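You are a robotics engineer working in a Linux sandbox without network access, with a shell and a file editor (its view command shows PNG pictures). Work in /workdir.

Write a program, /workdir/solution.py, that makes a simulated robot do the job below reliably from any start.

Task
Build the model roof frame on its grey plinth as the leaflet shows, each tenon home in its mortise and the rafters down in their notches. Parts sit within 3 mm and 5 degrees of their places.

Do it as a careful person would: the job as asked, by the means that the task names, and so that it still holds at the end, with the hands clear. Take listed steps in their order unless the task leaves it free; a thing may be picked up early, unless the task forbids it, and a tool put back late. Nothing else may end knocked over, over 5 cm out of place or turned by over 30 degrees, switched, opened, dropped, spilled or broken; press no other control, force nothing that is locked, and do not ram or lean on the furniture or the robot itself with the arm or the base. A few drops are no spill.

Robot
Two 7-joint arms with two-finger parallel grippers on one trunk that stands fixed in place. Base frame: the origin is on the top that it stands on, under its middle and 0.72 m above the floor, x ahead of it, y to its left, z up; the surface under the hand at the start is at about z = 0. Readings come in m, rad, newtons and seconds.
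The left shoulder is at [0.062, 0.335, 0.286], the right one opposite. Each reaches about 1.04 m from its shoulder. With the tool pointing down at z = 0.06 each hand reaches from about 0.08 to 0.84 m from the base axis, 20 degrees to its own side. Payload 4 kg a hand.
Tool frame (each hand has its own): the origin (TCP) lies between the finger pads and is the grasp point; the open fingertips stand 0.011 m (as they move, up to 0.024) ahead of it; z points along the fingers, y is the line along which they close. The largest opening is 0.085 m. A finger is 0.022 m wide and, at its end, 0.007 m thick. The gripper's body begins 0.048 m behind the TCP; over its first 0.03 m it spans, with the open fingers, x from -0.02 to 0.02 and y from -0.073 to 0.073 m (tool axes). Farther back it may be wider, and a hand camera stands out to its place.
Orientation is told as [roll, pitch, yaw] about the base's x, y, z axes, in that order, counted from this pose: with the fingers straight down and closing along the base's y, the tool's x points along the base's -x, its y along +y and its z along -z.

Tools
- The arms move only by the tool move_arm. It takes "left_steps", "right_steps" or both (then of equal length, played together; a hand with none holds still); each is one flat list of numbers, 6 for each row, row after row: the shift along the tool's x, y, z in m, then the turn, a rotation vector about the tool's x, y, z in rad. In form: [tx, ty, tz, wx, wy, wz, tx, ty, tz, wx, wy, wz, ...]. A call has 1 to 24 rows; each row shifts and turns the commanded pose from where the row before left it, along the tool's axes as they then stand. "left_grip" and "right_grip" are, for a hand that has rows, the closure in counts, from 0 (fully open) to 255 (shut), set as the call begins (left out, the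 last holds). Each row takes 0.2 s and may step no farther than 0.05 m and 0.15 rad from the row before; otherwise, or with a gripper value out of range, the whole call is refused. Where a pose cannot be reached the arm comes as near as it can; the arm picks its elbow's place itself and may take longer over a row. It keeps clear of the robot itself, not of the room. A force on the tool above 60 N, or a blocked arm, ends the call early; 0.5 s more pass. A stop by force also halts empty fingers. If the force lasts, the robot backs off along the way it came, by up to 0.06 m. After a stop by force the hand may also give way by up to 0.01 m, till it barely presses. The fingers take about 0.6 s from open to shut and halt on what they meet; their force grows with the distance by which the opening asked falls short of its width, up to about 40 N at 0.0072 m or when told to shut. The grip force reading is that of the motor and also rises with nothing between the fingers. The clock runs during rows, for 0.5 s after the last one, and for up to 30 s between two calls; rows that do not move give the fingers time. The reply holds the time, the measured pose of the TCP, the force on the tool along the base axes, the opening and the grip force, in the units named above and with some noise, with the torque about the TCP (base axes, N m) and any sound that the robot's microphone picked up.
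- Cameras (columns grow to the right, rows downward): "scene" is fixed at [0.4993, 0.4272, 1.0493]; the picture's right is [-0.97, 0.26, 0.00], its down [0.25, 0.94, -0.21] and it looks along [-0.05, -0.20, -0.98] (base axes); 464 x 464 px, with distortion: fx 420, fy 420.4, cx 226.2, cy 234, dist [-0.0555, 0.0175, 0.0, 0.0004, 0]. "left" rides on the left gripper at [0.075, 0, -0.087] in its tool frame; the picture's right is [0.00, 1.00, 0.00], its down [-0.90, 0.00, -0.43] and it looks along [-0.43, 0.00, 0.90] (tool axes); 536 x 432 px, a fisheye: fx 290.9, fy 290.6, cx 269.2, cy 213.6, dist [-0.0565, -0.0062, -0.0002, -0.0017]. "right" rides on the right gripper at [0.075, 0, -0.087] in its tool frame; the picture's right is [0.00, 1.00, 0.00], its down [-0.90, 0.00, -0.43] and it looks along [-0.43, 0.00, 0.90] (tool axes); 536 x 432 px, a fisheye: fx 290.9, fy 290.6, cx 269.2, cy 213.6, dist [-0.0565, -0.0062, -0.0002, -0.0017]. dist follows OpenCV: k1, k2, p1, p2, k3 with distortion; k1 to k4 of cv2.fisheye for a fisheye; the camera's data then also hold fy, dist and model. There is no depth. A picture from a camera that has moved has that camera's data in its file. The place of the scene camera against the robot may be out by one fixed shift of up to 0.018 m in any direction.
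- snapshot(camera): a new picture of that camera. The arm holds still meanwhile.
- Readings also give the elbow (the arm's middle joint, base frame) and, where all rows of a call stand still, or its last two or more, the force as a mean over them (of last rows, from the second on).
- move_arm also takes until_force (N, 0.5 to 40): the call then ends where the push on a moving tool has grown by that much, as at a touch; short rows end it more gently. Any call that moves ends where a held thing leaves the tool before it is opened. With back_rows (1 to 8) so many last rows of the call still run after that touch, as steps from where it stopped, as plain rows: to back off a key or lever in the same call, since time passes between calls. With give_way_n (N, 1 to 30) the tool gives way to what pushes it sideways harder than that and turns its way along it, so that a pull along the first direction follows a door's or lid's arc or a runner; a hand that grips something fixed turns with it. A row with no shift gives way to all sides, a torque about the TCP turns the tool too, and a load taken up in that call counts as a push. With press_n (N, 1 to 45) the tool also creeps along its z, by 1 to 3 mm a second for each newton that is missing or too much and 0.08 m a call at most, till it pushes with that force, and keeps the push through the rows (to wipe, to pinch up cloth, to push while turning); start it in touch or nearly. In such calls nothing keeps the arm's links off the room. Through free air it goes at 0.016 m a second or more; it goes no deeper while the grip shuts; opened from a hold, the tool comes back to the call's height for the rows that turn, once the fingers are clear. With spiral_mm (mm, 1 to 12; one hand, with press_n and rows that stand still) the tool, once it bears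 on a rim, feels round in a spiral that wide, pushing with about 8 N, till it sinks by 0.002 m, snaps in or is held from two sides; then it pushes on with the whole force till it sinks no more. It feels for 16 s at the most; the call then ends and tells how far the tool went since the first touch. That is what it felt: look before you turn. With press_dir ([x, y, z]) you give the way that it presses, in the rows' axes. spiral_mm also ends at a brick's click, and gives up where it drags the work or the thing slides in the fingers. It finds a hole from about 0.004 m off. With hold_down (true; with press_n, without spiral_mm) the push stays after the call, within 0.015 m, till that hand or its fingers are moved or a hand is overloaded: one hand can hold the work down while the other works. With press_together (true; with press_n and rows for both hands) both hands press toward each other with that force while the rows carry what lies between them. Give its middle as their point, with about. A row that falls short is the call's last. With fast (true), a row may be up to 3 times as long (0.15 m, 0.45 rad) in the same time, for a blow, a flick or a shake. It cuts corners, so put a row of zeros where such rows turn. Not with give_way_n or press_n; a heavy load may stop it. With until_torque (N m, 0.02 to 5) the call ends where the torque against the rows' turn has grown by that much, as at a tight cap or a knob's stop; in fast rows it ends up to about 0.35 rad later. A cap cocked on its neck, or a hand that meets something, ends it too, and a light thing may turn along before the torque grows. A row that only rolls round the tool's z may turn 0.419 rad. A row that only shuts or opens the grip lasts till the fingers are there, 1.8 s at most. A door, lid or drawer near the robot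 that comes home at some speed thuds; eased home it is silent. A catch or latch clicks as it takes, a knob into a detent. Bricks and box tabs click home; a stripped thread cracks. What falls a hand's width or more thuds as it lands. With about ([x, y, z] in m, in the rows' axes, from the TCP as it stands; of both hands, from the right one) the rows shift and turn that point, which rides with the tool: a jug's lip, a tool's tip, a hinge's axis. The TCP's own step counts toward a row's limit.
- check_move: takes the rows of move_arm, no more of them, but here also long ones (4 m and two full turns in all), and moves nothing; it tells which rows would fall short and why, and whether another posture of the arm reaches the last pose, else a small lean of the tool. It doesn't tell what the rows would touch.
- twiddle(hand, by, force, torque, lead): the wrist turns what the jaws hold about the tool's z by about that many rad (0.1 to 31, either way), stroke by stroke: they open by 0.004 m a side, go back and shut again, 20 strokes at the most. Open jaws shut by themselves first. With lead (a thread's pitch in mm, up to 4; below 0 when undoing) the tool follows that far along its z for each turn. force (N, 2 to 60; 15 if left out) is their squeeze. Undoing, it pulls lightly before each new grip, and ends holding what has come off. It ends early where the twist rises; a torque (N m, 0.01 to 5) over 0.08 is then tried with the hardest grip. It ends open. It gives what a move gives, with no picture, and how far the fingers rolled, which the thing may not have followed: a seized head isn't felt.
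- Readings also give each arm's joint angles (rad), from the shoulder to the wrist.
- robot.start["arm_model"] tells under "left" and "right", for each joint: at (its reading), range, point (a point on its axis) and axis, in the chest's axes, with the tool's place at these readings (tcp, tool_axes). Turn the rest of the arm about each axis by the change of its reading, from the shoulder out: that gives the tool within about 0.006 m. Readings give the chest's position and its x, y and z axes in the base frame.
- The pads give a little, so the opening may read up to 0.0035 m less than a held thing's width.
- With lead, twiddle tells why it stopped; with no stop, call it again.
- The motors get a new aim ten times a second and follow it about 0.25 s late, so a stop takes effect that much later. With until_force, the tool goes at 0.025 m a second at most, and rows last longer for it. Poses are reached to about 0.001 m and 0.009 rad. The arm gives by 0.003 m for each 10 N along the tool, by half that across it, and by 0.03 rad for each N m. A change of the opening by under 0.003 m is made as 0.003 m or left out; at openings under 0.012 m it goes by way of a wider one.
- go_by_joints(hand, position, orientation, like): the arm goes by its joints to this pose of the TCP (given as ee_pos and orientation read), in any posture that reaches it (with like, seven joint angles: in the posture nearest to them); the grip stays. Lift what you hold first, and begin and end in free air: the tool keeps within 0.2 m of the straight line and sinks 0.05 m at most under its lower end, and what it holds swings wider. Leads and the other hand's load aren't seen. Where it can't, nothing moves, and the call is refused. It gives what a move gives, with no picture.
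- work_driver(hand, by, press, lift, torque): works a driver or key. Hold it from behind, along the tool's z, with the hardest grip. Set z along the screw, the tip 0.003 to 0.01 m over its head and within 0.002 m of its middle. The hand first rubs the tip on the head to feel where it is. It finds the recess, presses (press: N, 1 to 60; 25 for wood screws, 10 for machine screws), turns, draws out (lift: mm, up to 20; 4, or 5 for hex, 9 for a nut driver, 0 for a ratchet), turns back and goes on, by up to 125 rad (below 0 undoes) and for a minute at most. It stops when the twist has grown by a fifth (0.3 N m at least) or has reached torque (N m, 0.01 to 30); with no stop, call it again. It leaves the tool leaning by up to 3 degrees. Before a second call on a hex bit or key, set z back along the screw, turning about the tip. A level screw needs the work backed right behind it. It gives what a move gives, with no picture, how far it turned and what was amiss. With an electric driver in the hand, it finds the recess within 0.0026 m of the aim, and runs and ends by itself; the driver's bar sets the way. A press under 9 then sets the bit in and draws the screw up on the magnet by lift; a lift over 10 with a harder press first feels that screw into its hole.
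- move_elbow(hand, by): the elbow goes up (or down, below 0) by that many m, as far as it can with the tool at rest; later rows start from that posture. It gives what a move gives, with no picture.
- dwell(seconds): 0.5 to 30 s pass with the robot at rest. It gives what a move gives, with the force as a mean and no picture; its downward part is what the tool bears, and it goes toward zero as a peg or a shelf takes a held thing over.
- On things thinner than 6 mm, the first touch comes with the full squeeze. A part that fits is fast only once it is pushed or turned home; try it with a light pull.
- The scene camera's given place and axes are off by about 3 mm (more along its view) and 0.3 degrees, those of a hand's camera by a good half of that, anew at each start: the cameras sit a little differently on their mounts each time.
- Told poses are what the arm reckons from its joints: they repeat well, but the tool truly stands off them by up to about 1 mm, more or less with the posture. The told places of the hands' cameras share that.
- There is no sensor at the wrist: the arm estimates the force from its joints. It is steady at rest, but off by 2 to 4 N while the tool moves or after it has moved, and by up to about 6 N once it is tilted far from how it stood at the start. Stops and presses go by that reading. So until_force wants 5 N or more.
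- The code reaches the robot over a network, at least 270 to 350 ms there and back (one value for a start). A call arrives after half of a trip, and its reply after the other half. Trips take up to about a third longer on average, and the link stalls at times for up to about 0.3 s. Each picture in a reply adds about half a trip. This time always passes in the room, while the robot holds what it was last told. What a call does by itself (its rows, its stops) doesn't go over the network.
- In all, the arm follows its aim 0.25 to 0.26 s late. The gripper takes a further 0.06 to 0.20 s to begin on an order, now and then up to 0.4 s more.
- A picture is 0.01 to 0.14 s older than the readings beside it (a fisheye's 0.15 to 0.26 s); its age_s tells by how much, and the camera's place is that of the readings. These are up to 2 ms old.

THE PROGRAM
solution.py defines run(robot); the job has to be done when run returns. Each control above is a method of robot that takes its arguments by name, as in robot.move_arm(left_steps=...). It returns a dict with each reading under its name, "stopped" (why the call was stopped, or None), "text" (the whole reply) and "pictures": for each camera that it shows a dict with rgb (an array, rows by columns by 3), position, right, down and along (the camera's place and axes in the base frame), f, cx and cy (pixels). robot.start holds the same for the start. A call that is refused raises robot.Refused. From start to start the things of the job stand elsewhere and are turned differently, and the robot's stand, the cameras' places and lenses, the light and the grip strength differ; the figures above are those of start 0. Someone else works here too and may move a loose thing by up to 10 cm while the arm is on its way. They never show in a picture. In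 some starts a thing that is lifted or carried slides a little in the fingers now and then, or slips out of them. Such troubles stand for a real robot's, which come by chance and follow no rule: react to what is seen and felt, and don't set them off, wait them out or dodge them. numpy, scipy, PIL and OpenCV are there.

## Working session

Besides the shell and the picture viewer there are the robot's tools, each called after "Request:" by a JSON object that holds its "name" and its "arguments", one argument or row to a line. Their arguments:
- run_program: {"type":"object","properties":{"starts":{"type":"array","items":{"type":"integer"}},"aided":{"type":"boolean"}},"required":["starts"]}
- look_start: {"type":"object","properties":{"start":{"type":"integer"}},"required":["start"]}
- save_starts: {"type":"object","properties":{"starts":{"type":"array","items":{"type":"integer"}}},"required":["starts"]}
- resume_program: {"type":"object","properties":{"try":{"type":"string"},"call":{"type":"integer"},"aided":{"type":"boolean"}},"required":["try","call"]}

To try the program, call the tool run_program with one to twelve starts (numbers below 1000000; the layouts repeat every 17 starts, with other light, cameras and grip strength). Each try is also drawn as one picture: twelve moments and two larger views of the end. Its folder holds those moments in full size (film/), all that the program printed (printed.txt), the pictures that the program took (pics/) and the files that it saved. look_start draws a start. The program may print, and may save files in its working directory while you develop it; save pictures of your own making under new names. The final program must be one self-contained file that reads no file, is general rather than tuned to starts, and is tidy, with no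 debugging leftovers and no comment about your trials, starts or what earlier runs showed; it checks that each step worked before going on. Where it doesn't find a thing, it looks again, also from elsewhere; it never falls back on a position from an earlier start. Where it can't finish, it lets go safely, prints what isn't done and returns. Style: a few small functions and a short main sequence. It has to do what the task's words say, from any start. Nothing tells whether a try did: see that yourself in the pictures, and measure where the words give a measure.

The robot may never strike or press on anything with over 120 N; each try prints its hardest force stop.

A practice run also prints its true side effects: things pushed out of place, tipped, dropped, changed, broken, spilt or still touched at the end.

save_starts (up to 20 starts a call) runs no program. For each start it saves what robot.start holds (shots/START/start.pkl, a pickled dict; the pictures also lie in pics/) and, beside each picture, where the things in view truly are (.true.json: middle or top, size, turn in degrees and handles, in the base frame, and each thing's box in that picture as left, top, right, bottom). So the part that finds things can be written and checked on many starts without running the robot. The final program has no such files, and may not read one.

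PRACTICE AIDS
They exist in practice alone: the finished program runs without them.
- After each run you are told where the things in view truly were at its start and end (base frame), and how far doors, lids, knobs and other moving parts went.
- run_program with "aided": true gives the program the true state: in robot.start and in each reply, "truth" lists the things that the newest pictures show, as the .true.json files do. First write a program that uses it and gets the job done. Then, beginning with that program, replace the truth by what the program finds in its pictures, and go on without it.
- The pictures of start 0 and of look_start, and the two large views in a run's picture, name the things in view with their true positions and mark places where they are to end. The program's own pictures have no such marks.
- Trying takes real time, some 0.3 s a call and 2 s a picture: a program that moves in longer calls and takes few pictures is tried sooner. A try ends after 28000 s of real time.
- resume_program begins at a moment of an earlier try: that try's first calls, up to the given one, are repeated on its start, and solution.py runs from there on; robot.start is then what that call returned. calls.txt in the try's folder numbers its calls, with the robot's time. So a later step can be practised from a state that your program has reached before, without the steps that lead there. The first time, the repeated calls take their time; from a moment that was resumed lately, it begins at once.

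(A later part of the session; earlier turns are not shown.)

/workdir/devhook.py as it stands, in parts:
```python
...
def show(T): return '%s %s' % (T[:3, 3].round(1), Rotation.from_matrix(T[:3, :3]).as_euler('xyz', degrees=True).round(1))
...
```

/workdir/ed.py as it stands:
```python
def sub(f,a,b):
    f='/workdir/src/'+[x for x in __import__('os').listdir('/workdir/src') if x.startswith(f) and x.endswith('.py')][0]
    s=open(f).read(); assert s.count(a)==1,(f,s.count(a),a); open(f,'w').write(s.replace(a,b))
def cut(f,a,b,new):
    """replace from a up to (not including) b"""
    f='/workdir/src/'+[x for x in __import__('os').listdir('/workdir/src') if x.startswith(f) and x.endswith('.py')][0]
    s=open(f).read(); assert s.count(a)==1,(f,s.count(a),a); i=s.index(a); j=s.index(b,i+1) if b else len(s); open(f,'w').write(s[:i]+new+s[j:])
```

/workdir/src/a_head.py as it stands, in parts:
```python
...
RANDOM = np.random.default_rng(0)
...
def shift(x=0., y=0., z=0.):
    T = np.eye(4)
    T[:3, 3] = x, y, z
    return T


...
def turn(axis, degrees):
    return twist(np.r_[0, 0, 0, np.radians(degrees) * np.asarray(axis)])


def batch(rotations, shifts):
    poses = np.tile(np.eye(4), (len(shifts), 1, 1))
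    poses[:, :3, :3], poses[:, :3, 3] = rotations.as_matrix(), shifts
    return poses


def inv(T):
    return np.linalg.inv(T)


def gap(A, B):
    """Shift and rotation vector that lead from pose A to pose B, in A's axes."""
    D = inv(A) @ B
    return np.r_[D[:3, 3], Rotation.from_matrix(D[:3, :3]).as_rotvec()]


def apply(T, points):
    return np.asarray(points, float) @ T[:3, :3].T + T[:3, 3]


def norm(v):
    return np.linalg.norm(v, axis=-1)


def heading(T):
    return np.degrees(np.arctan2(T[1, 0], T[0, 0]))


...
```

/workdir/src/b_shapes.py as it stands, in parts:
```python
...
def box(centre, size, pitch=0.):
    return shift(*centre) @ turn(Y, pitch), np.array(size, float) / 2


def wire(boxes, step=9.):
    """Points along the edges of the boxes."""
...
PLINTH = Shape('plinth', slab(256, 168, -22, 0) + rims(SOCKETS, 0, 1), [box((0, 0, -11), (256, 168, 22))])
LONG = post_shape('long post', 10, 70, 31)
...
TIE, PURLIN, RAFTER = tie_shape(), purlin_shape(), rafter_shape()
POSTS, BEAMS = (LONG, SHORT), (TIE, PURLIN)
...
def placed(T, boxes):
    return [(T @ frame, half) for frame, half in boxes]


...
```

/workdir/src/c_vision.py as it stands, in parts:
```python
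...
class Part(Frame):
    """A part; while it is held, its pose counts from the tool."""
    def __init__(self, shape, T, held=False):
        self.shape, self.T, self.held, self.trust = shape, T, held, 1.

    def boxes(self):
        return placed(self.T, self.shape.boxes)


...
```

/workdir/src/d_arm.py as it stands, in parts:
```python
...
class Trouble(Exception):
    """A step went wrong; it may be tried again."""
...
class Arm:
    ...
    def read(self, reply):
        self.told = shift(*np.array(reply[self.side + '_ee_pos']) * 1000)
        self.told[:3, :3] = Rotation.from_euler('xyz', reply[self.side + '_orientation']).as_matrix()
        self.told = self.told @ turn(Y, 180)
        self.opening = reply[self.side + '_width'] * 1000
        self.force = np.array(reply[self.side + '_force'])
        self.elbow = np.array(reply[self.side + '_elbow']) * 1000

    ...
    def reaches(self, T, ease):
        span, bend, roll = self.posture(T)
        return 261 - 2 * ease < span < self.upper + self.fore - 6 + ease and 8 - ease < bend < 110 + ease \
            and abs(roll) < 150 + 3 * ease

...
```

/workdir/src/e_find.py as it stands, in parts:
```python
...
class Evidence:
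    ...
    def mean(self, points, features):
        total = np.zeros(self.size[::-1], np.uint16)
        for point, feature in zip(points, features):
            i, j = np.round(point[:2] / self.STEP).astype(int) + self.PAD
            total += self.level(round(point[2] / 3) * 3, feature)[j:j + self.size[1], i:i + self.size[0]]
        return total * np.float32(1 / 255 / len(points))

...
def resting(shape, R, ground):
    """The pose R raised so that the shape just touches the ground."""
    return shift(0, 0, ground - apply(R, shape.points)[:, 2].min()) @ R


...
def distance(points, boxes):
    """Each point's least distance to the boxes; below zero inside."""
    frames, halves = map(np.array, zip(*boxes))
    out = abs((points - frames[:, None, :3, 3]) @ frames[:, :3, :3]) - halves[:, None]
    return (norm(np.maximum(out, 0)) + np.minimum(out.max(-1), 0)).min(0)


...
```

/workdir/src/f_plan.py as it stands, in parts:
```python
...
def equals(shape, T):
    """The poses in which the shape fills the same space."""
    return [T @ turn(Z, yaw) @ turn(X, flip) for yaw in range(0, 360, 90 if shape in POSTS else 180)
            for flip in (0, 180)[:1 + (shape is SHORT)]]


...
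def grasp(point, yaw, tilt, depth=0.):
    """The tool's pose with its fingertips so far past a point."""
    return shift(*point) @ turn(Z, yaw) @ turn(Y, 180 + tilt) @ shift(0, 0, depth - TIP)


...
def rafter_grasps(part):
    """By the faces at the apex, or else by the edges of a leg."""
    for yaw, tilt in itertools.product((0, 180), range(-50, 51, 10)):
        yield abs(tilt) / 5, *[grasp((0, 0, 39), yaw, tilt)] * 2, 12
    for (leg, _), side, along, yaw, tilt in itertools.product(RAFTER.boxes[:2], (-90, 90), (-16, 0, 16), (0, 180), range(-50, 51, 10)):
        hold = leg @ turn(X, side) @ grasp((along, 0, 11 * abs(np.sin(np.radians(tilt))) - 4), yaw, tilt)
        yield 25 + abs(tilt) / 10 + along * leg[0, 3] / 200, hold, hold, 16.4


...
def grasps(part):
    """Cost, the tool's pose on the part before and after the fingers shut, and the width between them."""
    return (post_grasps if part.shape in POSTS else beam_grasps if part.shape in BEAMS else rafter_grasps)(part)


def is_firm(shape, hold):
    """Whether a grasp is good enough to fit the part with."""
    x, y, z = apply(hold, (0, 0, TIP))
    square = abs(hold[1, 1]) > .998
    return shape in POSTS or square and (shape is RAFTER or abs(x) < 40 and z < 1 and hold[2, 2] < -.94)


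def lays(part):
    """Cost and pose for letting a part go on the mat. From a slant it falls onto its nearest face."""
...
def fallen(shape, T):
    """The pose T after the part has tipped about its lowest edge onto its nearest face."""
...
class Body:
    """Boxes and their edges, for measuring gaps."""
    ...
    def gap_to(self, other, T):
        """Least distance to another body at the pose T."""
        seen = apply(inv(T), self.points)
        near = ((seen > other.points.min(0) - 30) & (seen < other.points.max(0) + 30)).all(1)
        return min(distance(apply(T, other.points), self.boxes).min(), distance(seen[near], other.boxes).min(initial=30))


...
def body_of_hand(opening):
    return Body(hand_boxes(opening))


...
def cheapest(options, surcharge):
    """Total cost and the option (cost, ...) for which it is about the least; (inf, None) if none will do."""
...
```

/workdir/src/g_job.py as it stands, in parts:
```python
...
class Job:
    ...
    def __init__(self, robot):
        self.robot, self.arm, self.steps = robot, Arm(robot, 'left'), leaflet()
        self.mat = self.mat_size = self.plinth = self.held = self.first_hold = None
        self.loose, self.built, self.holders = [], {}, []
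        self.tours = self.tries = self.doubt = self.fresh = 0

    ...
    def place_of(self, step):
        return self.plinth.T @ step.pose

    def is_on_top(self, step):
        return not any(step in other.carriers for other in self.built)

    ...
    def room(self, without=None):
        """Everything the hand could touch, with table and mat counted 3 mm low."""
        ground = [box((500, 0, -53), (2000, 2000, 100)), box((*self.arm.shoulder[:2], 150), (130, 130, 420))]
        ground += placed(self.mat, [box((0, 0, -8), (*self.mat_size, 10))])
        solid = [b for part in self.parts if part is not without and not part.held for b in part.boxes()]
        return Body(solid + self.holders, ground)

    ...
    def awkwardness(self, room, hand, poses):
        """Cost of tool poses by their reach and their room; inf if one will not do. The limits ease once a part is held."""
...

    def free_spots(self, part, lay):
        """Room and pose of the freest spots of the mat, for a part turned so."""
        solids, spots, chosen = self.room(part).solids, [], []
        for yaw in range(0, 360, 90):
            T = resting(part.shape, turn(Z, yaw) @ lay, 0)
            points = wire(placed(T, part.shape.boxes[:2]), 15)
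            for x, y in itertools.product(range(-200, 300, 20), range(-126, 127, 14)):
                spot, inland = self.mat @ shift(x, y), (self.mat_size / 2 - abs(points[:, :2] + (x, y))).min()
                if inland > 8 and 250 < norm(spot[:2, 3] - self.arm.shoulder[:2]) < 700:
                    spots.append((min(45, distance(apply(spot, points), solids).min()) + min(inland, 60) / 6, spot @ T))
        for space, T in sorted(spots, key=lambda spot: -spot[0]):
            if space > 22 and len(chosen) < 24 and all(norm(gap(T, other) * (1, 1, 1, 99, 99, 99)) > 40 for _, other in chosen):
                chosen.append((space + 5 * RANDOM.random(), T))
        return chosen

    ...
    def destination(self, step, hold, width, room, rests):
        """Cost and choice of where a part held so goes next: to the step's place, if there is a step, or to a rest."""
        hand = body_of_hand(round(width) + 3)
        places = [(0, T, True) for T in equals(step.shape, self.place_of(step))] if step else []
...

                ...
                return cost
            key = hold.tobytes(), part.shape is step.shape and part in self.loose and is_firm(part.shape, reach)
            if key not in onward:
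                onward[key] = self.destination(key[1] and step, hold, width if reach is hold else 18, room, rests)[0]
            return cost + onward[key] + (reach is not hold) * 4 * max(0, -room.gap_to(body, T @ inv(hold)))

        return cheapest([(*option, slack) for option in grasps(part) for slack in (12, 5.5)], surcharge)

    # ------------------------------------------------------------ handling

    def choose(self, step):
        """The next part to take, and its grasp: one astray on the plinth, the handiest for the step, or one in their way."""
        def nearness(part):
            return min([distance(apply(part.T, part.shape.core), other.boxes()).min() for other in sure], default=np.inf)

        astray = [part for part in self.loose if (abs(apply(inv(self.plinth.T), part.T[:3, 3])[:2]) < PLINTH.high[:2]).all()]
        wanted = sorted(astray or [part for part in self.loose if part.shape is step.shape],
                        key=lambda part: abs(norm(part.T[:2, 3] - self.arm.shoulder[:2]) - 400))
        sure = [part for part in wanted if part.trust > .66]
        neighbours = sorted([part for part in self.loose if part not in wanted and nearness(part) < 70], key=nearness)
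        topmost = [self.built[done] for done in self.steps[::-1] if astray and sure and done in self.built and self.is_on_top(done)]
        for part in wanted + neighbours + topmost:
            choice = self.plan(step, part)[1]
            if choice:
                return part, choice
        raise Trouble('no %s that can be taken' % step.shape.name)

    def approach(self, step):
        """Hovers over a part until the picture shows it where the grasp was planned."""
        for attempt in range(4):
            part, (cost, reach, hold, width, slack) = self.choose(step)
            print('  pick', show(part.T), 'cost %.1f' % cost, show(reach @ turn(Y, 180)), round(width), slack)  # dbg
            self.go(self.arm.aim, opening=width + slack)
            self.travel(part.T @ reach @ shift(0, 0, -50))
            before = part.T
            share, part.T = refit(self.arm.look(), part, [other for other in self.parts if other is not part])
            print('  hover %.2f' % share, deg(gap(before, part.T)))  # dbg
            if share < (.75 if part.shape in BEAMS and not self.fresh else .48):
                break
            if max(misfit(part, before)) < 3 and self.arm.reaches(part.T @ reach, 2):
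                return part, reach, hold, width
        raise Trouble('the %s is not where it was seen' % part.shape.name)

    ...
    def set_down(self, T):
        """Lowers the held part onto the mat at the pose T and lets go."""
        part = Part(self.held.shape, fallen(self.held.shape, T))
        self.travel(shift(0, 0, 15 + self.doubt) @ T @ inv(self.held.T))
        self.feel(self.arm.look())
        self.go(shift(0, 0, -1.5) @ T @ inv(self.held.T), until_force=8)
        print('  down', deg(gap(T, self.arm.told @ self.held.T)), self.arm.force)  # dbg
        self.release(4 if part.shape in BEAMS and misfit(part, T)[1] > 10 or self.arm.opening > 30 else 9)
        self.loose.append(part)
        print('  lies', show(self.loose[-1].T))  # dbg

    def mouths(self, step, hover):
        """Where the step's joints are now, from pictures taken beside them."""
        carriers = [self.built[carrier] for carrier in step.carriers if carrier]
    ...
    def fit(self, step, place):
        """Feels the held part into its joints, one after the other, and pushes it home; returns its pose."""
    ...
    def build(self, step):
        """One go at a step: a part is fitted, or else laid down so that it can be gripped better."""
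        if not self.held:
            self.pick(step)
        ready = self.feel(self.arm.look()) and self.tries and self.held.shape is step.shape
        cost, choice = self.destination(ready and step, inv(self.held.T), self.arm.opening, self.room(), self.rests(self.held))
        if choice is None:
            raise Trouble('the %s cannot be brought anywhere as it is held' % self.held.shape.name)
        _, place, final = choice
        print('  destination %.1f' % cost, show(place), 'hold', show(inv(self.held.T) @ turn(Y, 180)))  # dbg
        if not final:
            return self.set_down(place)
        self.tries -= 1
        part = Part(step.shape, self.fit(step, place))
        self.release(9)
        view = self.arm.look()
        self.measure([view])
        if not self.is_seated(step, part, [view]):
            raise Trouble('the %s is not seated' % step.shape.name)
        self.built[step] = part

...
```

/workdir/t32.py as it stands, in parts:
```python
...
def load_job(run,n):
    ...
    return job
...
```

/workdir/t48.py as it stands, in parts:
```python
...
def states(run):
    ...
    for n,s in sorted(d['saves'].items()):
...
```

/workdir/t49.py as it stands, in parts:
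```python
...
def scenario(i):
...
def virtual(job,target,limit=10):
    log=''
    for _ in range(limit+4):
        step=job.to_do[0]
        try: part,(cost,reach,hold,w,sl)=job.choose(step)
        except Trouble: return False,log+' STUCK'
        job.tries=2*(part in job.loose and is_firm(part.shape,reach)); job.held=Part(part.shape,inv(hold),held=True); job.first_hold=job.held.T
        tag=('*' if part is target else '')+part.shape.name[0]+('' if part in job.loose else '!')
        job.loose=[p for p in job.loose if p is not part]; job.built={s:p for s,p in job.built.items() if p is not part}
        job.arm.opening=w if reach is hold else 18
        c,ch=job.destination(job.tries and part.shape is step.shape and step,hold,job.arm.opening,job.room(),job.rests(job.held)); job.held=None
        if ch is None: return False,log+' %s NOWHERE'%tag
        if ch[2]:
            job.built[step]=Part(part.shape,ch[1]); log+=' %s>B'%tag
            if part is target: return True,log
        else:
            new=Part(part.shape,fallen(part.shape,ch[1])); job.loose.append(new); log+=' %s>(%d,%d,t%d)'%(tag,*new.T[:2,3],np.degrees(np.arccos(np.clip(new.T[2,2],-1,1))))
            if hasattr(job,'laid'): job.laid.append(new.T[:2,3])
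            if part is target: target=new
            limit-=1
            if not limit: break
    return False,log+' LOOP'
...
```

```bash
cd /workdir && cat > t50.py <<'E'
from t49 import *
from t48 import states
for run in ('013_start22','017_start52','016_start31'):
  st=states(run)
  for si in (0,1,2,3,8,9):
    job=load_job(run,st[si]); step=job.steps[si]; room=job.room(); frame,half=step.shape.boxes[1]
    print(run,si,job.place_of(step)[:2,3].round(),end=' ')
    for tilt in (-70,-60,-50,-40,-30,-20,20,30,40,50,60,70):
        print('%d:%s'%(tilt,'/'.join('%.0f'%min(99,job.destination(step,frame@grasp((0,0,a*(half[2]-12)),0,tilt,3),18,room,[])[0]) for a in (1,-1))),end=' ')
    print()
job,part=scenario(151); print(show(part.T),job.plinth.T[:3,3]); here=job.room()
for c,reach,hold,w in grasps(part):
    T=part.T@reach; a=job.awkwardness(here,body_of_hand(24),[T,T@shift(0,0,-20),T@shift(0,0,-50)])
    if a<99: print(show(hold@turn(Y,180)),'%.0f'%a,end='; ')
E
python t50.py | cut -c1-1500
```

```text
013_start22 0 [645. 235.] -70:0/99 -60:0/99 -50:0/99 -40:0/5 -30:0/3 -20:0/0 20:0/0 30:0/3 40:1/7 50:2/99 60:2/99 70:2/99 
013_start22 1 [639. 125.] -70:99/99 -60:0/99 -50:0/99 -40:0/5 -30:0/3 -20:0/0 20:0/0 30:0/3 40:1/7 50:99/99 60:99/99 70:99/99 
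013_start22 2 [475. 243.] -70:0/99 -60:0/99 -50:0/99 -40:0/5 -30:0/3 -20:0/0 20:0/1 30:2/5 40:3/9 50:4/99 60:99/99 70:99/99 
013_start22 3 [469. 134.] -70:99/99 -60:0/99 -50:0/99 -40:0/5 -30:0/3 -20:0/0 20:0/0 30:1/6 40:4/9 50:4/99 60:4/99 70:99/99 
013_start22 8 [642. 180.] -70:0/99 -60:0/99 -50:0/6 -40:0/5 -30:0/2 -20:0/0 20:0/0 30:0/2 40:0/5 50:1/8 60:2/99 70:2/99 
013_start22 9 [472. 189.] -70:0/99 -60:0/7 -50:0/6 -40:0/4 -30:0/2 -20:0/0 20:0/0 30:0/3 40:2/7 50:3/10 60:4/11 70:4/99 
017_start52 0 [648. 257.] -70:0/99 -60:0/99 -50:0/99 -40:0/5 -30:0/3 -20:0/0 20:0/0 30:0/3 40:1/7 50:2/99 60:2/99 70:2/99 
017_start52 1 [646. 147.] -70:99/99 -60:0/99 -50:0/99 -40:0/5 -30:0/3 -20:0/0 20:0/0 30:0/3 40:1/7 50:99/99 60:99/99 70:99/99 
017_start52 2 [478. 260.] -70:0/99 -60:0/99 -50:0/99 -40:0/5 -30:0/3 -20:0/0 20:0/1 30:2/5 40:3/9 50:4/99 60:99/99 70:99/99 
017_start52 3 [476. 150.] -70:99/99 -60:0/99 -50:0/99 -40:0/5 -30:0/3 -20:0/0 20:0/0 30:1/6 40:4/9 50:4/99 60:4/99 70:99/99 
017_start52 8 [647. 202.] -70:0/99 -60:0/99 -50:0/6 -40:0/5 -30:0/2 -20:0/0 20:0/0 30:0/2 40:0/5 50:1/8 60:2/99 70:2/99 
017_start52 9 [477. 204.] -70:0/99 -60:0/7 -50:0/6 -40:0/5 -30:0/2 -20:0/0 20:0/0 30:0/3 40:2/7 50:3/10 60:4/11 70:4/99 
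016_start31 0 [577. 232.] -70:0/99 -60:0/99 -50:0/99 -40:0/5 -30:0/3 -20:0/0 20:0/0 30:1/4 40:2/8 50:3/99 60:3/99 70:3/99 
016_start31 1 [576. 122.] -70:99/99 -60:0/99 -50:0/99 -40:0/5 -30:0/3 -20:0/0 20:0/0 30:0/3 40:2/8 50:2/99 60:99/99 70:99/99 
016_start31 2 [407. 234.] -70:0/99 -60:0/99 -50:0/99 -40:0/5 -30:0/3 -20:0/0 20:1/2 30:3/6 40:99/99 50:99/99 60:99/99 70:99/99 
016_start31 3 [406. 124.] -70:99/99 -60:0/99 -50:0/99 -40:0/5 -30:0/3 -20:0/0 20:0/1 30:2/99 40:99/99 50:99/99 60:99/99 70:99/99 
016_start31 8 [577. 177.] -70:0/99 -60:0/99 -50:0/7 -40:0/5 -30:0/3 -20:0/0 20:0/0 30:0/3 40:1/6 50:2/9 60:3/99 70:3/99 
016_start31 9 [407. 178.] -70:0/99 -60:0/7 -50:0/6 -40:0/4 -30:0/2 -20:0/0 20:0/0 30:1/4 40:3/8 50:4/99 60:99/99 70:99/99 
[615.76 170.21  40.  ] [12.09 89.95  6.77] [569.14 164.66  30.96]
[-18.39   0.    -2.93] [180. -50. 180.] 6; [-20.68   0.    -4.86] [180. -50. 180.] 4; [-23.64   0.     8.33] [180.  80.  -0.] 4; [-26.59   0.     7.81] [180.  80.  -0.] 4; [-22.55   0.     4.29] [180.  70.  -0.] 4; [-25.37   0.     3.27] [180.  70.  -0.] 4; [-18.39   0.   -25.93] [180. -50. 180.] 6; [-20.68   0.   -27.86] [180. -50. 180.] 4; [-20.78   0.   -22.5 ] [180. -60. 180.] 4; [-23.38   0.   -24.  ] [180. -60. 180.] 4; [-23.64   0.    -6.33] [  0.  80. 180.] 4; [-26.59   0.    -5.81] [  0.  80. 180.] 4; [-18.    0.  -10.5] [-180.   90.    0.] 4; [-24.    0.  -10.5] [-180.   90.    0.] 4; [-27.    0.  -10.5] [-180.   90.    0.] 4; [-23.64   0.   -14.67] [180.  80.  -0.] 4; [-26.59   0.   -15.19] [180.  80.  -0.] 4; [-22.55   0.   -18.71] [180.  70.  -0.] 4; [-25.37   0.   -19.73] [180.  70.  -0.] 4; [-20.78   0.   -22.5 ] [180.  60.  -0.] 5; [-23.38   0.   -24.  ] [180.  60.  -0.] 5; [-18.39   0.   -48.93] [180. -50. 180.] 6; [-20.68   0.   -50.86] [180. -50. 180.]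 6; [-20.78   0.   -45.5 ] [180. -60. 180.] 4; [-23.38   0.   -47.  ] [180. -60. 180.] 4; [-22.55   0.   -25.29] [  0.  70. 180.] 4; [-25.37   0.   -24.27] [  0.  70. 180.] 4; [-23.64   0.   -29.33] [  0.  80. 180.] 4; [-26.59   0.   -28.81] [  0.  80. 180.] 4; [-18.    0.  -33.5] [-180.   90.    0.] 4; [-24.    0.  -33.5] [-180.   90.    0.] 4; [-27.    0.  -33.5] [-180.   90.    0.] 4; [-23.64   0.   -37.67] [180.  80.  -0.] 4; [-26.59   0.   -38.19] [180.  80.  -0.] 4; [-22.55   0.   -41.71] [180.  70.  -0.
```

```bash
cd /workdir && cp -r src src_bak25
python - <<'E'
from ed import *
cut('g','    def free_spots(self, part, lay):','    # ------------------------------------------------------------ handling','''    def free_spots(self, part, T):
        """Room and frame of some free spots for a part resting so: on the mat or, for a long post, on the plinth."""
        def cells(points):
            return np.clip(points[..., :2] / 2 + (0, 50), 0, 599).astype(np.int32)

        heights, spots, chosen = np.zeros((600, 600), np.float32), [], []
        solids = placed(self.mat, [box((0, 0, -5), (*self.mat_size, 10))]) + self.room(part).solids
        for corners in sorted((wire([solid], 999) for solid in solids), key=lambda corners: corners[:, 2].max()):
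            cv2.fillConvexPoly(heights, cv2.convexHull(cells(corners)), corners[:, 2].max())
        for ground in [self.mat] + [self.plinth.T] * (part.shape is LONG):
            room = 2 * cv2.distanceTransform(np.uint8(abs(heights - ground[2, 3]) < 2), cv2.DIST_L2, 3)
            yaws = Rotation.from_rotvec(Z * RANDOM.integers(8, size=(9000, 1)) * np.pi / 4)
            frames = ground @ batch(yaws, RANDOM.uniform(-1, 1, (9000, 3)) * (300, 140, 0))
            i, j = cells(np.insert(apply(T, part.shape.points[::4]), 3, 1, axis=1) @ frames.transpose(0, 2, 1)).T
            spots += [(min(space, 45), frame) for space, frame in zip(room[j, i].min(0), frames)
                      if space > 12 and 250 < norm(frame[:2, 3] - self.arm.shoulder[:2]) < 700]
        for space, frame in sorted(spots, key=lambda spot: -spot[0] * RANDOM.uniform(.6, 1)):
            if len(chosen) < 40 and all(norm(gap(frame, other) * (1, 1, 1, 60, 60, 60)) > 40 for _, other in chosen):
                chosen.append((space, frame))
        return chosen

    def rests(self, part):
        """Cost and pose for setting a part down: best where it is handy to grip anew, and away from the wanted ones."""
        room, rests = self.room(part), []
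        for cost, lay in lays(part):
            T = resting(part.shape, lay, 0)
            tools = useful_grasps(Part(part.shape, fallen(part.shape, T)))
            for space, spot in self.free_spots(part, T):
                unhandy = np.mean([self.awkwardness(room, body_of_hand(24), [spot @ tool, spot @ tool @ shift(0, 0, -50)]) > 20
                                   for tool in tools])
                crowding = max([0] + [180 - norm(spot[:2, 3] - other.T[:2, 3]) for other in self.wanted if other is not part])
                rests += [(cost + 70 * unhandy ** 4 + crowding / 4 - space / 3, pose) for pose in equals(part.shape, spot @ T)]
        return rests

    def places(self, step):
        return [(0, T) for T in equals(step.shape, self.place_of(step))]

    def destination(self, goals, hold, width, room):
        """Cost and choice of the goal to which a part held so is best brought."""
        hand = body_of_hand(round(width) + 3)
        return cheapest(goals, lambda T: self.awkwardness(room, hand, [T @ hold, shift(0, 0, 45) @ T @ hold]))

    def plan(self, part, options, goals):
        """The best of the grasps with which a part can be taken and brought to one of the goals, or None."""
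        here, room, body, onward = self.room(), self.room(part), Body(part.shape.boxes), {}

        def surcharge(reach, hold, width, slack):
            T, key = part.T @ reach, hold.tobytes()
            cost = self.awkwardness(here, body_of_hand(round(width + slack)), [T, T @ shift(0, 0, -20), T @ shift(0, 0, -50)])
            if cost == np.inf:
                return cost
            if key not in onward:
                onward[key] = self.destination(goals, hold, width if reach is hold else 18, room)[0]
            return cost + onward[key] + (reach is not hold) * 4 * max(0, -room.gap_to(body, T @ inv(hold)))

        return cheapest([(*option, slack) for option in options for slack in (12, 5.5)], surcharge)[1]

''')
cut('g','    def choose(self, step):','    def approach(self, step):','''    def choose(self, step):
        """The next part to take, and its grasp: one astray on the plinth, one for the step, or one in their way."""
        def nearness(part):
            return min([distance(apply(part.T, part.shape.core), other.boxes()).min() for other in self.wanted], default=np.inf)

        def turn_of(part):
            return part.shape in POSTS and abs(part.T[2, 2]) > .9, abs(norm(part.T[:2, 3] - self.arm.shoulder[:2]) - 400)

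        astray = [part for part in self.loose if (abs(apply(inv(self.plinth.T), part.T[:3, 3])[:2]) < PLINTH.high[:2]).all()]
        first = sorted(astray or [part for part in self.loose if part.shape is step.shape], key=turn_of)
        self.wanted = [part for part in first if part.trust > .66]
        neighbours = sorted([part for part in self.loose if part not in first and nearness(part) < 70 and not part.laid], key=nearness)
        topmost = [self.built[done] for done in self.steps[::-1] if astray and self.wanted and done in self.built and self.is_on_top(done)]
        for part in first + neighbours + topmost:
            options = list(grasps(part))
            firm = [option for option in options if part in first and part.shape is step.shape and is_firm(part.shape, option[1])]
            choice = self.plan(part, firm, self.places(step)) or self.plan(part, options, self.rests(part))
            if choice:
                return part, choice
        raise Trouble('no %s that can be taken' % step.shape.name)

''')
cut('g','        cost, choice = self.destination(ready and step','        self.tries -= 1','''        held = inv(self.held.T), self.arm.opening, self.room()
        place = self.destination(self.places(step) if ready else [], *held)[1]
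        if place is None:
            rest = self.destination(self.rests(self.held), *held)[1]
            if rest is None:
                raise Trouble('the %s cannot be brought anywhere as it is held' % self.held.shape.name)
            print('  rest %.1f' % rest[0], show(rest[1]), 'hold', show(inv(self.held.T) @ turn(Y, 180)))  # dbg
            return self.set_down(rest[1])
        print('  destination', show(place[1]), 'hold', show(inv(self.held.T) @ turn(Y, 180)))  # dbg
''')
sub('g','self.fit(step, place))','self.fit(step, place[1]))')
sub('g',"self.loose, self.built, self.holders = [], {}, []","self.loose, self.built, self.holders, self.wanted = [], {}, [], []")
sub('g',"""        self.loose.append(part)
""","""        self.loose.append(part)
        part.laid = True
""")
sub('g',"""        print('  lies', show(self.loose[-1].T))  # dbg
""","""        print('  lies', show(self.loose[-1].T))  # dbg
        if self.doubt:
            raise Trouble('it is not known how the %s lies' % part.shape.name)
""")
sub('g',"""            if share < (.75 if part.shape in BEAMS and not self.fresh else .48):""","""            if share < (.48 if self.fresh or part.shape not in BEAMS and abs(part.T[2, 2]) > .9 else .75):""")
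sub('c',"self.shape, self.T, self.held, self.trust = shape, T, held, 1.","self.shape, self.T, self.held, self.trust, self.laid = shape, T, held, 1., False")
sub('f','''def is_firm(shape, hold):''','''def useful_grasps(part, count=12):
    """A sample of the tool's poses for taking a part as it lies, so that it can be stood up next."""
    tools = [part.T @ reach for cost, reach, hold, _ in grasps(part)
             if (part.T @ reach)[2, 2] < -.55 and (cost < 15 if part.shape in BEAMS else hold[2, 2] < -.45)]
    return RANDOM.choice(tools, count)


def is_firm(shape, hold):''')
E
python - <<'E'
s=open('/workdir/t49.py').read()
a=s.index("        c,ch=job.destination("); b=s.index("        if ch is None")
s=s[:a]+"""        held=hold,job.arm.opening,job.room(); ch=job.destination(job.places(step) if job.tries and part.shape is step.shape else [],*held)[1]; fin=bool(ch)
        ch=ch or job.destination(job.rests(job.held),*held)[1]; job.held=None
"""+s[b:]
s=s.replace("if ch[2]:","if fin:").replace("if hasattr(job,'laid'): job.laid.append(new.T[:2,3])","new.laid=True")
open('/workdir/t49.py','w').write(s)
E
export OMP_NUM_THREADS=1 OPENBLAS_NUM_THREADS=1; L="62 99 123 136 144 151 153 1 16 18 46 63"; R="11 14 28 43 44 74 88 101 104 116 117 133 148 149 178 191 194 207"; (timeout 570 python t49.py x 0 1 $L > o49a.txt 2>&1 & timeout 570 python t49.py x 0 1 $R > o49b.txt 2>&1; wait); cut -c1-220 o49a.txt o49b.txt
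```

```text
OK   l 62 step 2 at [243 237  38] rel [-254   38] t89  l>B r>(680,175,t0) r>(715,227,t0) *l>(479,192,t90) *l>B 71s
FAIL s 99 step 9 at [380 234  43] rel [-129   56] t44  r>(739,202,t0) r>(689,212,t0) STUCK 94s
FAIL l 123 step 3 at [113 264   9] rel [-379   84] t90  s>(665,235,t90) r>(578,68,t0) STUCK 55s
OK   l 136 step 1 at [310 260  39] rel [-199   81] t78  *l>(503,177,t89) *l>B 28s
FAIL s 144 step 9 at [360 200  18] rel [-149   21] t89  r>(711,189,t0) STUCK 39s
OK   l 151 step 1 at [616 170  40] rel [46  8] t89  *l>(731,139,t90) *l>(483,168,t90) *l>B 42s
OK   l 153 step 3 at [137 302  22] rel [-361  100] t107  r>(694,177,t0) s>(716,318,t0) *l>(495,199,t90) *l>B 53s
FAIL l 1 step 1 at [459 274  18] rel [-51  96] t90  l>B l>B t>(540,310,t0) STUCK 46s
FAIL l 16 step 1 at [510 292  18] rel [-53 106] t90  l>B l>B t>(722,157,t0) t>(618,329,t0) STUCK 57s
OK   r 11 step 11 at [408 148 174] rel [-82 -22] t62  *r>(677,256,t90) r>B r>B r>B *r>(722,131,t90) *r>(473,301,t0) *r>B 29s
OK   r 14 step 14 at [222 152  35] rel [-269  -29] t112  *r>(691,273,t90) *r>(725,214,t90) *r>(660,268,t90) *r>(737,167,t90) *r>(695,264,t90) *r>(725,212,t90) *r>(641,272,t90) *r>(425,295,t0) *r>B 73s
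OK   r 28 step 13 at [315 169  39] rel [-176   -6] t92  *r>(706,252,t90) r>B *r>(726,140,t90) *r>(450,299,t0) *r>B 30s
FAIL r 43 step 13 at [422 182  36] rel [-148    9] t88  r>B STUCK 7s
OK   r 44 step 14 at [234 159  36] rel [-256  -20] t112  *r>(710,256,t90) *r>(445,299,t0) *r>B 20s
FAIL r 74 step 14 at [215 189  34] rel [-352   -9] t121  STUCK 1s
OK   r 88 step 13 at [340 155  35] rel [-215  -41] t90  *r>(755,265,t90) r>B *r>(536,315,t0) *r>B 8s
OK   r 101 step 11 at [333 132  39] rel [-175  -47] t92  *r>(709,262,t90) r>B r>B *r>(464,302,t0) *r>B 11s
OK   r 104 step 14 at [295 174  36] rel [-267  -33] t112  *r>(733,289,t90) *r>(517,327,t0) *r>B 11s
OK   r 116 step 11 at [339 150  39] rel [-151  -23] t91  *r>(704,260,t90) r>B r>B r>B *r>(731,143,t90) *r>(715,277,t90) *r>(730,151,t90) *r>(690,249,t90) *r>(729,134,t90) *r>(541,314,t0) *r>B 62s
FAIL r 117 step 12 at [424 206  38] rel [-138    1] t91  *r NOWHERE 5s
OK   r 133 step 13 at [265 180  22] rel [-205   -6] t97  *r>(701,269,t0) r>B *r>B 9s
OK   r 148 step 13 at [254 179  33] rel [-255   -1] t109  *r>(756,268,t90) r>B *r>(710,274,t90) *r>(744,220,t90) *r>(675,271,t90) *r>(715,260,t90) *r>(455,300,t0) *r>B 42s
FAIL r 149 step 14 at [249 200  22] rel [-313   -8] t97  *r NOWHERE 4s
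OK   r 178 step 13 at [294 178  38] rel [-213  -11] t114  *r>(711,302,t90) r>B *r>(708,267,t90) *r>(448,313,t0) *r>B 24s
FAIL r 191 step 11 at [382 162  35] rel [-184  -24] t90  r>B r>B STUCK 10s
FAIL r 194 step 14 at [286 211  35] rel [-283   17] t89  *r NOWHERE 3s
FAIL r 207 step 12 at [412 131  36] rel [-155  -43] t88  r>B r>B *r NOWHERE 11s
```

```bash
cd /workdir && cat > t51.py <<'E'
from t49 import *
ground=[box((0,0,-53),(2000,2000,100))]
flat=resting(RAFTER,turn(X,90),0); up=resting(RAFTER,np.eye(4),0)
leg=RAFTER.boxes[1][0]; print(show(leg))
for side in (-90,90):
  for yaw in (0,180):
    for along in (-32,-24,-16,0,16):
        out=''
        for tilt in (-60,-50,-40,-30,30,40,50,60):
            hold=leg@turn(X,side)@grasp((along,0,11*abs(np.sin(np.radians(tilt)))-4),yaw,tilt)
            if (flat@hold)[2,2]>0 or hold[2,2]>0: continue
            a=Body(placed(flat,RAFTER.boxes),ground).gap_to(body_of_hand(22),flat@hold); b=Body([box((900,0,0),(1,1,1))],ground).gap_to(body_of_hand(19),up@hold)
            out+=' | t%d z%.2f flat %.1f up %.1f'%(tilt,hold[2,2],a,b)
        if out: print(side,yaw,along,out)
E
python t51.py
```

```text
[41.   0.   3.4] [ 0. 45.  0.]
-90 0 -32  | t-60 z-0.61 flat -22.8 up 30.0 | t-50 z-0.54 flat -0.7 up 30.0 | t-40 z-0.45 flat -0.2 up 30.0 | t-30 z-0.35 flat -0.2 up 30.0
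-90 0 -24  | t-60 z-0.61 flat -22.8 up 30.0 | t-50 z-0.54 flat 1.2 up 30.0 | t-40 z-0.45 flat 2.8 up 30.0 | t-30 z-0.35 flat 2.8 up 30.0
-90 0 -16  | t-60 z-0.61 flat -22.8 up 30.0 | t-50 z-0.54 flat 1.2 up 30.0 | t-40 z-0.45 flat 2.8 up 30.0 | t-30 z-0.35 flat 2.8 up 30.0
-90 0 0  | t-60 z-0.61 flat -22.8 up 30.0 | t-50 z-0.54 flat 1.2 up 30.0 | t-40 z-0.45 flat 2.8 up 30.0 | t-30 z-0.35 flat 2.8 up 27.5
-90 0 16  | t-60 z-0.61 flat -22.8 up 30.0 | t-50 z-0.54 flat 1.2 up 30.0 | t-40 z-0.45 flat 2.8 up 25.2 | t-30 z-0.35 flat 2.8 up 16.2
-90 180 -32  | t30 z-0.35 flat -0.2 up 30.0 | t40 z-0.45 flat -0.2 up 30.0 | t50 z-0.54 flat -0.7 up 30.0 | t60 z-0.61 flat -1.3 up 30.0
-90 180 -24  | t30 z-0.35 flat 2.8 up 30.0 | t40 z-0.45 flat 2.8 up 30.0 | t50 z-0.54 flat 2.6 up 30.0 | t60 z-0.61 flat 0.1 up 30.0
-90 180 -16  | t30 z-0.35 flat 2.8 up 30.0 | t40 z-0.45 flat 2.8 up 30.0 | t50 z-0.54 flat 2.8 up 30.0 | t60 z-0.61 flat 2.8 up 30.0
-90 180 0  | t30 z-0.35 flat 2.8 up 20.1 | t40 z-0.45 flat 2.8 up 30.0 | t50 z-0.54 flat 2.8 up 30.0 | t60 z-0.61 flat 2.8 up 30.0
-90 180 16  | t30 z-0.35 flat 2.8 up 8.8 | t40 z-0.45 flat 2.8 up 25.2 | t50 z-0.54 flat 2.8 up 30.0 | t60 z-0.61 flat 2.8 up 30.0
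```

```bash
cd /workdir && cat > t52.py <<'E'
from t49 import *
job,part=scenario(14); job.wanted=[part]; room=job.room(part)
T=resting(RAFTER,turn(X,90),0); lying=Part(RAFTER,fallen(RAFTER,T))
G=[(reach,w) for c,reach,hold,w in grasps(lying) if (lying.T@reach)[2,2]<-.55 and hold[2,2]<-.45]; print(len(G))
ups=[(0,pose) for s,spot in job.free_spots(part,resting(RAFTER,np.eye(4),0)) for pose in equals(RAFTER,spot@resting(RAFTER,np.eye(4),0))]
for reach,w in G: print(show(reach@turn(Y,180)),sum(job.awkwardness(room,body_of_hand(19),[P@reach,shift(0,0,45)@P@reach])<99 for _,P in ups),len(ups))
for space,spot in job.free_spots(part,T):
    out=''
    for reach,w in G:
        P=spot@lying.T@reach; a=job.awkwardness(room,body_of_hand(24),[P,P@shift(0,0,-50)])
        out+=' %2s'%('r' if not job.arm.reaches(P,0) else 'c' if a>99 else '%.0f'%a)
    print('%.0f'%space,spot[:2,3].round(),'%4.0f'%heading(spot),out)
E
python t52.py
```

```text
24
[-41.41  21.46   2.99] [-57.27 -32.8  -49.88] 12 80
[-39.31  19.85   5.09] [-52.55 -27.03 -59.32] 15 80
[-39.31  19.85   5.09] [ 52.55  27.03 120.68] 12 80
[-41.41  21.46   2.99] [ 57.27  32.8  130.12] 9 80
[-30.09  21.46  14.31] [-57.27 -32.8  -49.88] 15 80
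[-28.    19.85  16.4 ] [-52.55 -27.03 -59.32] 17 80
[-28.    19.85  16.4 ] [ 52.55  27.03 120.68] 13 80
[-30.09  21.46  14.31] [ 57.27  32.8  130.12] 11 80
[-18.78  21.46  25.62] [-57.27 -32.8  -49.88] 16 80
[-16.69  19.85  27.71] [-52.55 -27.03 -59.32] 16 80
[-16.69  19.85  27.71] [ 52.55  27.03 120.68] 12 80
[-18.78  21.46  25.62] [ 57.27  32.8  130.12] 13 80
[16.69 19.85 27.71] [-52.55  27.03  59.32] 9 80
[18.78 21.46 25.62] [-57.27  32.8   49.88] 8 80
[18.78 21.46 25.62] [  57.27  -32.8  -130.12] 18 80
[16.69 19.85 27.71] [  52.55  -27.03 -120.68] 21 80
[28.   19.85 16.4 ] [-52.55  27.03  59.32] 8 80
[30.09 21.46 14.31] [-57.27  32.8   49.88] 7 80
[30.09 21.46 14.31] [  57.27  -32.8  -130.12] 17 80
[28.   19.85 16.4 ] [  52.55  -27.03 -120.68] 22 80
[39.31 19.85  5.09] [-52.55  27.03  59.32] 8 80
[41.41 21.46  2.99] [-57.27  32.8   49.88] 7 80
[41.41 21.46  2.99] [  57.27  -32.8  -130.12] 18 80
[39.31 19.85  5.09] [  52.55  -27.03 -120.68] 20 80
40 [717. 190.]  -90   c  c  c  c  c  c  c  c  c  c  c  c  c  c  c  r  c  c  c  r  c  c  c  c
34 [711. 185.]   90   r  r  r  r  r  r  r  r  r  r  r  r  r  r  r  r  r  r  r  r  r  r  r  r
31 [693. 250.] -135   r  r  c  c  r  r  c  c  r  r  c  c  0  1  2  3  0  c  c  3  3  c  c  5
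31 [738. 266.]  135   1  c  c  1  1  r  r  1  c  r  r  c  r  r  r  r  r  r  r  r  r  r  r  r
29 [691. 201.]  -45   c  c  c  c  c  c  c  c  c  c  c  c  c  c  c  r  c  c  c  r  c  c  c  r
25 [701. 122.]  -45   c  r  r  c  r  r  r  r  r  r  r  r  c  c  c  r  c  c  c  r  c  c  c  r
25 [658. 269.]  135   2  2  0  1  2  2  0  1  2  2  0  1  r  r  r  r  r  r  r  r  r  r  r  r
25 [702. 180.] -135   c  r  c  c  r  r  c  c  r  r  c  c  c  c  c  c  c  c  c  c  c  c  c  c
25 [687. 161.]  -45   c  c  c  c  c  c  c  c  c  r  r  c  c  c  c  r  c  c  c  r  c  c  c  r
21 [719. 252.]    0   r  r  r  r  r  r  r  r  r  r  r  r  c  c  c  c  c  c  c  c  c  c  c  c
19 [695. 229.]   90   r  r  r  r  r  r  r  r  r  r  r  r  r  r  r  r  r  r  r  r  r  r  r  r
23 [741. 224.]  -90   c  c  c  c  c  c  c  c  c  c  c  c  c  c  c  c  c  c  c  c  c  c  c  c
17 [619. 280.]  135   5  6  4  4  5  6  4  4  2  3  0  1  r  r  r  r  r  r  r  r  r  r  r  r
17 [737. 232.]   90   r  r  r  r  r  r  r  r  r  r  r  r  r  r  r  r  r  r  r  r  r  r  r  r
16 [738. 199.]   45   r  r  r  r  r  r  r  r  r  r  r  r  r  r  r  r  r  r  r  r  r  r  r  r
21 [744. 220.]  135   1  c  c  1  1  c  c  1  1  r  r  1  r  r  r  r  r  r  r  r  r  r  r  r
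13 [726. 159.]  180   1  9  c  1  1  c  c  1  1  c  c  1  r  r  r  r  r  r  r  r  r  r  r  r
13 [723. 246.]  180   1  3  c  1  1  3  c  1  1  3  0  1  r  r  r  r  r  r  r  r  r  r  r  r
13 [727. 185.]    0   r  r  r  r  r  r  r  r  r  r  r  r  c  7  7  c  c  1  1  c  c  1  1  1
15 [724. 138.]    0   r  r  r  r  r  r  r  r  r  r  r  r  0  1  1  1  7  1  1  1  c  1  1  1
```

```bash
cd /workdir && python - <<'E'
from ed import *
sub('f',"(-16, 0, 16), (0, 180), range(-50, 51, 10)):","(-24, -8, 8, 24), (0, 180), range(-60, 61, 10)):")
sub('f',"yield 25 + abs(tilt) / 10 + along * leg[0, 3] / 200, hold, hold, 16.4","yield 35 + 20 * hold[2, 2] + along * leg[0, 3] / 400, hold, hold, 16.4")
sub('g',"        heights, spots, chosen = np.zeros((600, 600), np.float32), [], []\n","        heights, spots, chosen, dice = np.zeros((600, 600), np.float32), [], [], np.random.default_rng(self.tours)\n")
sub('g',"Z * RANDOM.integers(8, size=(9000, 1))","Z * dice.integers(8, size=(9000, 1))")
sub('g',"RANDOM.uniform(-1, 1, (9000, 3))","dice.uniform(-1, 1, (9000, 3))")
sub('g',"RANDOM.uniform(.6, 1)","dice.uniform(.6, 1)")
sub('g',"len(chosen) < 40 and all(norm(gap(frame, other) * (1, 1, 1, 60, 60, 60)) > 40","len(chosen) < 50 and all(norm(gap(frame, other) * (1, 1, 1, 60, 60, 60)) > 30")
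E
cat > t53.py <<'E'
from t49 import *
ims=[]
for i in map(int,sys.argv[1:]):
    job,part=scenario(i); im=np.full((420,640,3),235,np.uint8); px=lambda c:np.int32(np.c_[c[:,0]-40,400-c[:,1]])
    B=[(b,(90,140,60)) for b in placed(job.mat,[box((0,0,-5),(*job.mat_size,10))])]+[(b,None) for b in job.room(part).solids]+[(b,(0,0,255)) for b in part.boxes()]
    for b,col in sorted(B,key=lambda b:wire([b[0]],999)[:,2].max()):
        c=wire([b],999); g=int(min(255,60+c[:,2].max())); h=cv2.convexHull(px(c)); cv2.fillConvexPoly(im,h,col or (g,g,g)); cv2.polylines(im,[h],True,(0,0,0),1)
    cv2.circle(im,(22,65),8,(255,0,0),-1); cv2.putText(im,'%d z%d t%d'%(i,part.T[2,3],np.degrees(np.arccos(part.T[2,2]))),(300,20),0,.6,(0,0,0),2); ims.append(im)
while len(ims)%3: ims.append(ims[0]*0)
cv2.imwrite('v.png',np.vstack([np.hstack(ims[i:i+3]) for i in range(0,len(ims),3)]))
E
python t53.py 99 123 144 1 16 18 43 74 191 117 149 194
export OMP_NUM_THREADS=1 OPENBLAS_NUM_THREADS=1; (timeout 500 python t49.py x 0 1 18 46 63 11 14 28 43 44 74 > o49a.txt 2>&1 & timeout 500 python t49.py x 0 1 88 101 104 116 117 133 148 149 178 191 194 207 > o49b.txt 2>&1; wait); cut -c1-220 o49a.txt o49b.txt
```

```text
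FAIL l 18 step 3 at [350 235  32] rel [-142   56] t76  r>(514,70,t0) t>(660,163,t0) r>(427,314,t0) STUCK 125s
OK   l 46 step 1 at [594 216  40] rel [32 13] t89  *l>(729,259,t90) *l>B 30s
FAIL l 63 step 3 at [414 105  18] rel [-139  -87] t90  r>(714,175,t0) STUCK 46s
OK   r 11 step 11 at [408 148 174] rel [-82 -22] t62  *r>(471,296,t0) *r>B 11s
OK   r 14 step 14 at [222 152  35] rel [-269  -29] t112  *r>(661,269,t90) *r>(458,303,t0) *r>B 23s
OK   r 28 step 13 at [315 169  39] rel [-176   -6] t92  *r>(707,250,t90) r>B *r>(477,297,t0) *r>B 23s
FAIL r 43 step 13 at [422 182  36] rel [-148    9] t88  r>B STUCK 9s
OK   r 44 step 14 at [234 159  36] rel [-256  -20] t112  *r>(707,250,t90) *r>(446,304,t0) *r>B 23s
FAIL r 74 step 14 at [215 189  34] rel [-352   -9] t121  STUCK 2s
OK   r 88 step 13 at [340 155  35] rel [-215  -41] t90  *r>(723,256,t90) r>B *r>(496,324,t0) *r>B 11s
OK   r 101 step 11 at [333 132  39] rel [-175  -47] t92  *r>(710,266,t90) r>B r>B *r>(526,301,t0) *r>B 14s
OK   r 104 step 14 at [295 174  36] rel [-267  -33] t112  *r>(754,277,t90) *r>(515,323,t0) *r>B 15s
OK   r 116 step 11 at [339 150  39] rel [-151  -23] t91  *r>(707,250,t90) r>B r>B r>B *r>(477,297,t0) *r>B 30s
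FAIL r 117 step 12 at [424 206  38] rel [-138    1] t91  r>B r>B STUCK 20s
OK   r 133 step 13 at [265 180  22] rel [-205   -6] t97  *r>(448,320,t0) *r>B 14s
OK   r 148 step 13 at [254 179  33] rel [-255   -1] t109  *r>(747,265,t90) *r>(453,301,t0) *r>B 13s
FAIL r 149 step 14 at [249 200  22] rel [-313   -8] t97  STUCK 5s
OK   r 178 step 13 at [294 178  38] rel [-213  -11] t114  *r>(706,284,t90) r>B *r>(465,316,t0) *r>B 25s
FAIL r 191 step 11 at [382 162  35] rel [-184  -24] t90  r>B r>B STUCK 15s
FAIL r 194 step 14 at [286 211  35] rel [-283   17] t89  STUCK 3s
FAIL r 207 step 12 at [412 131  36] rel [-155  -43] t88  r>B r>B STUCK 17s
```

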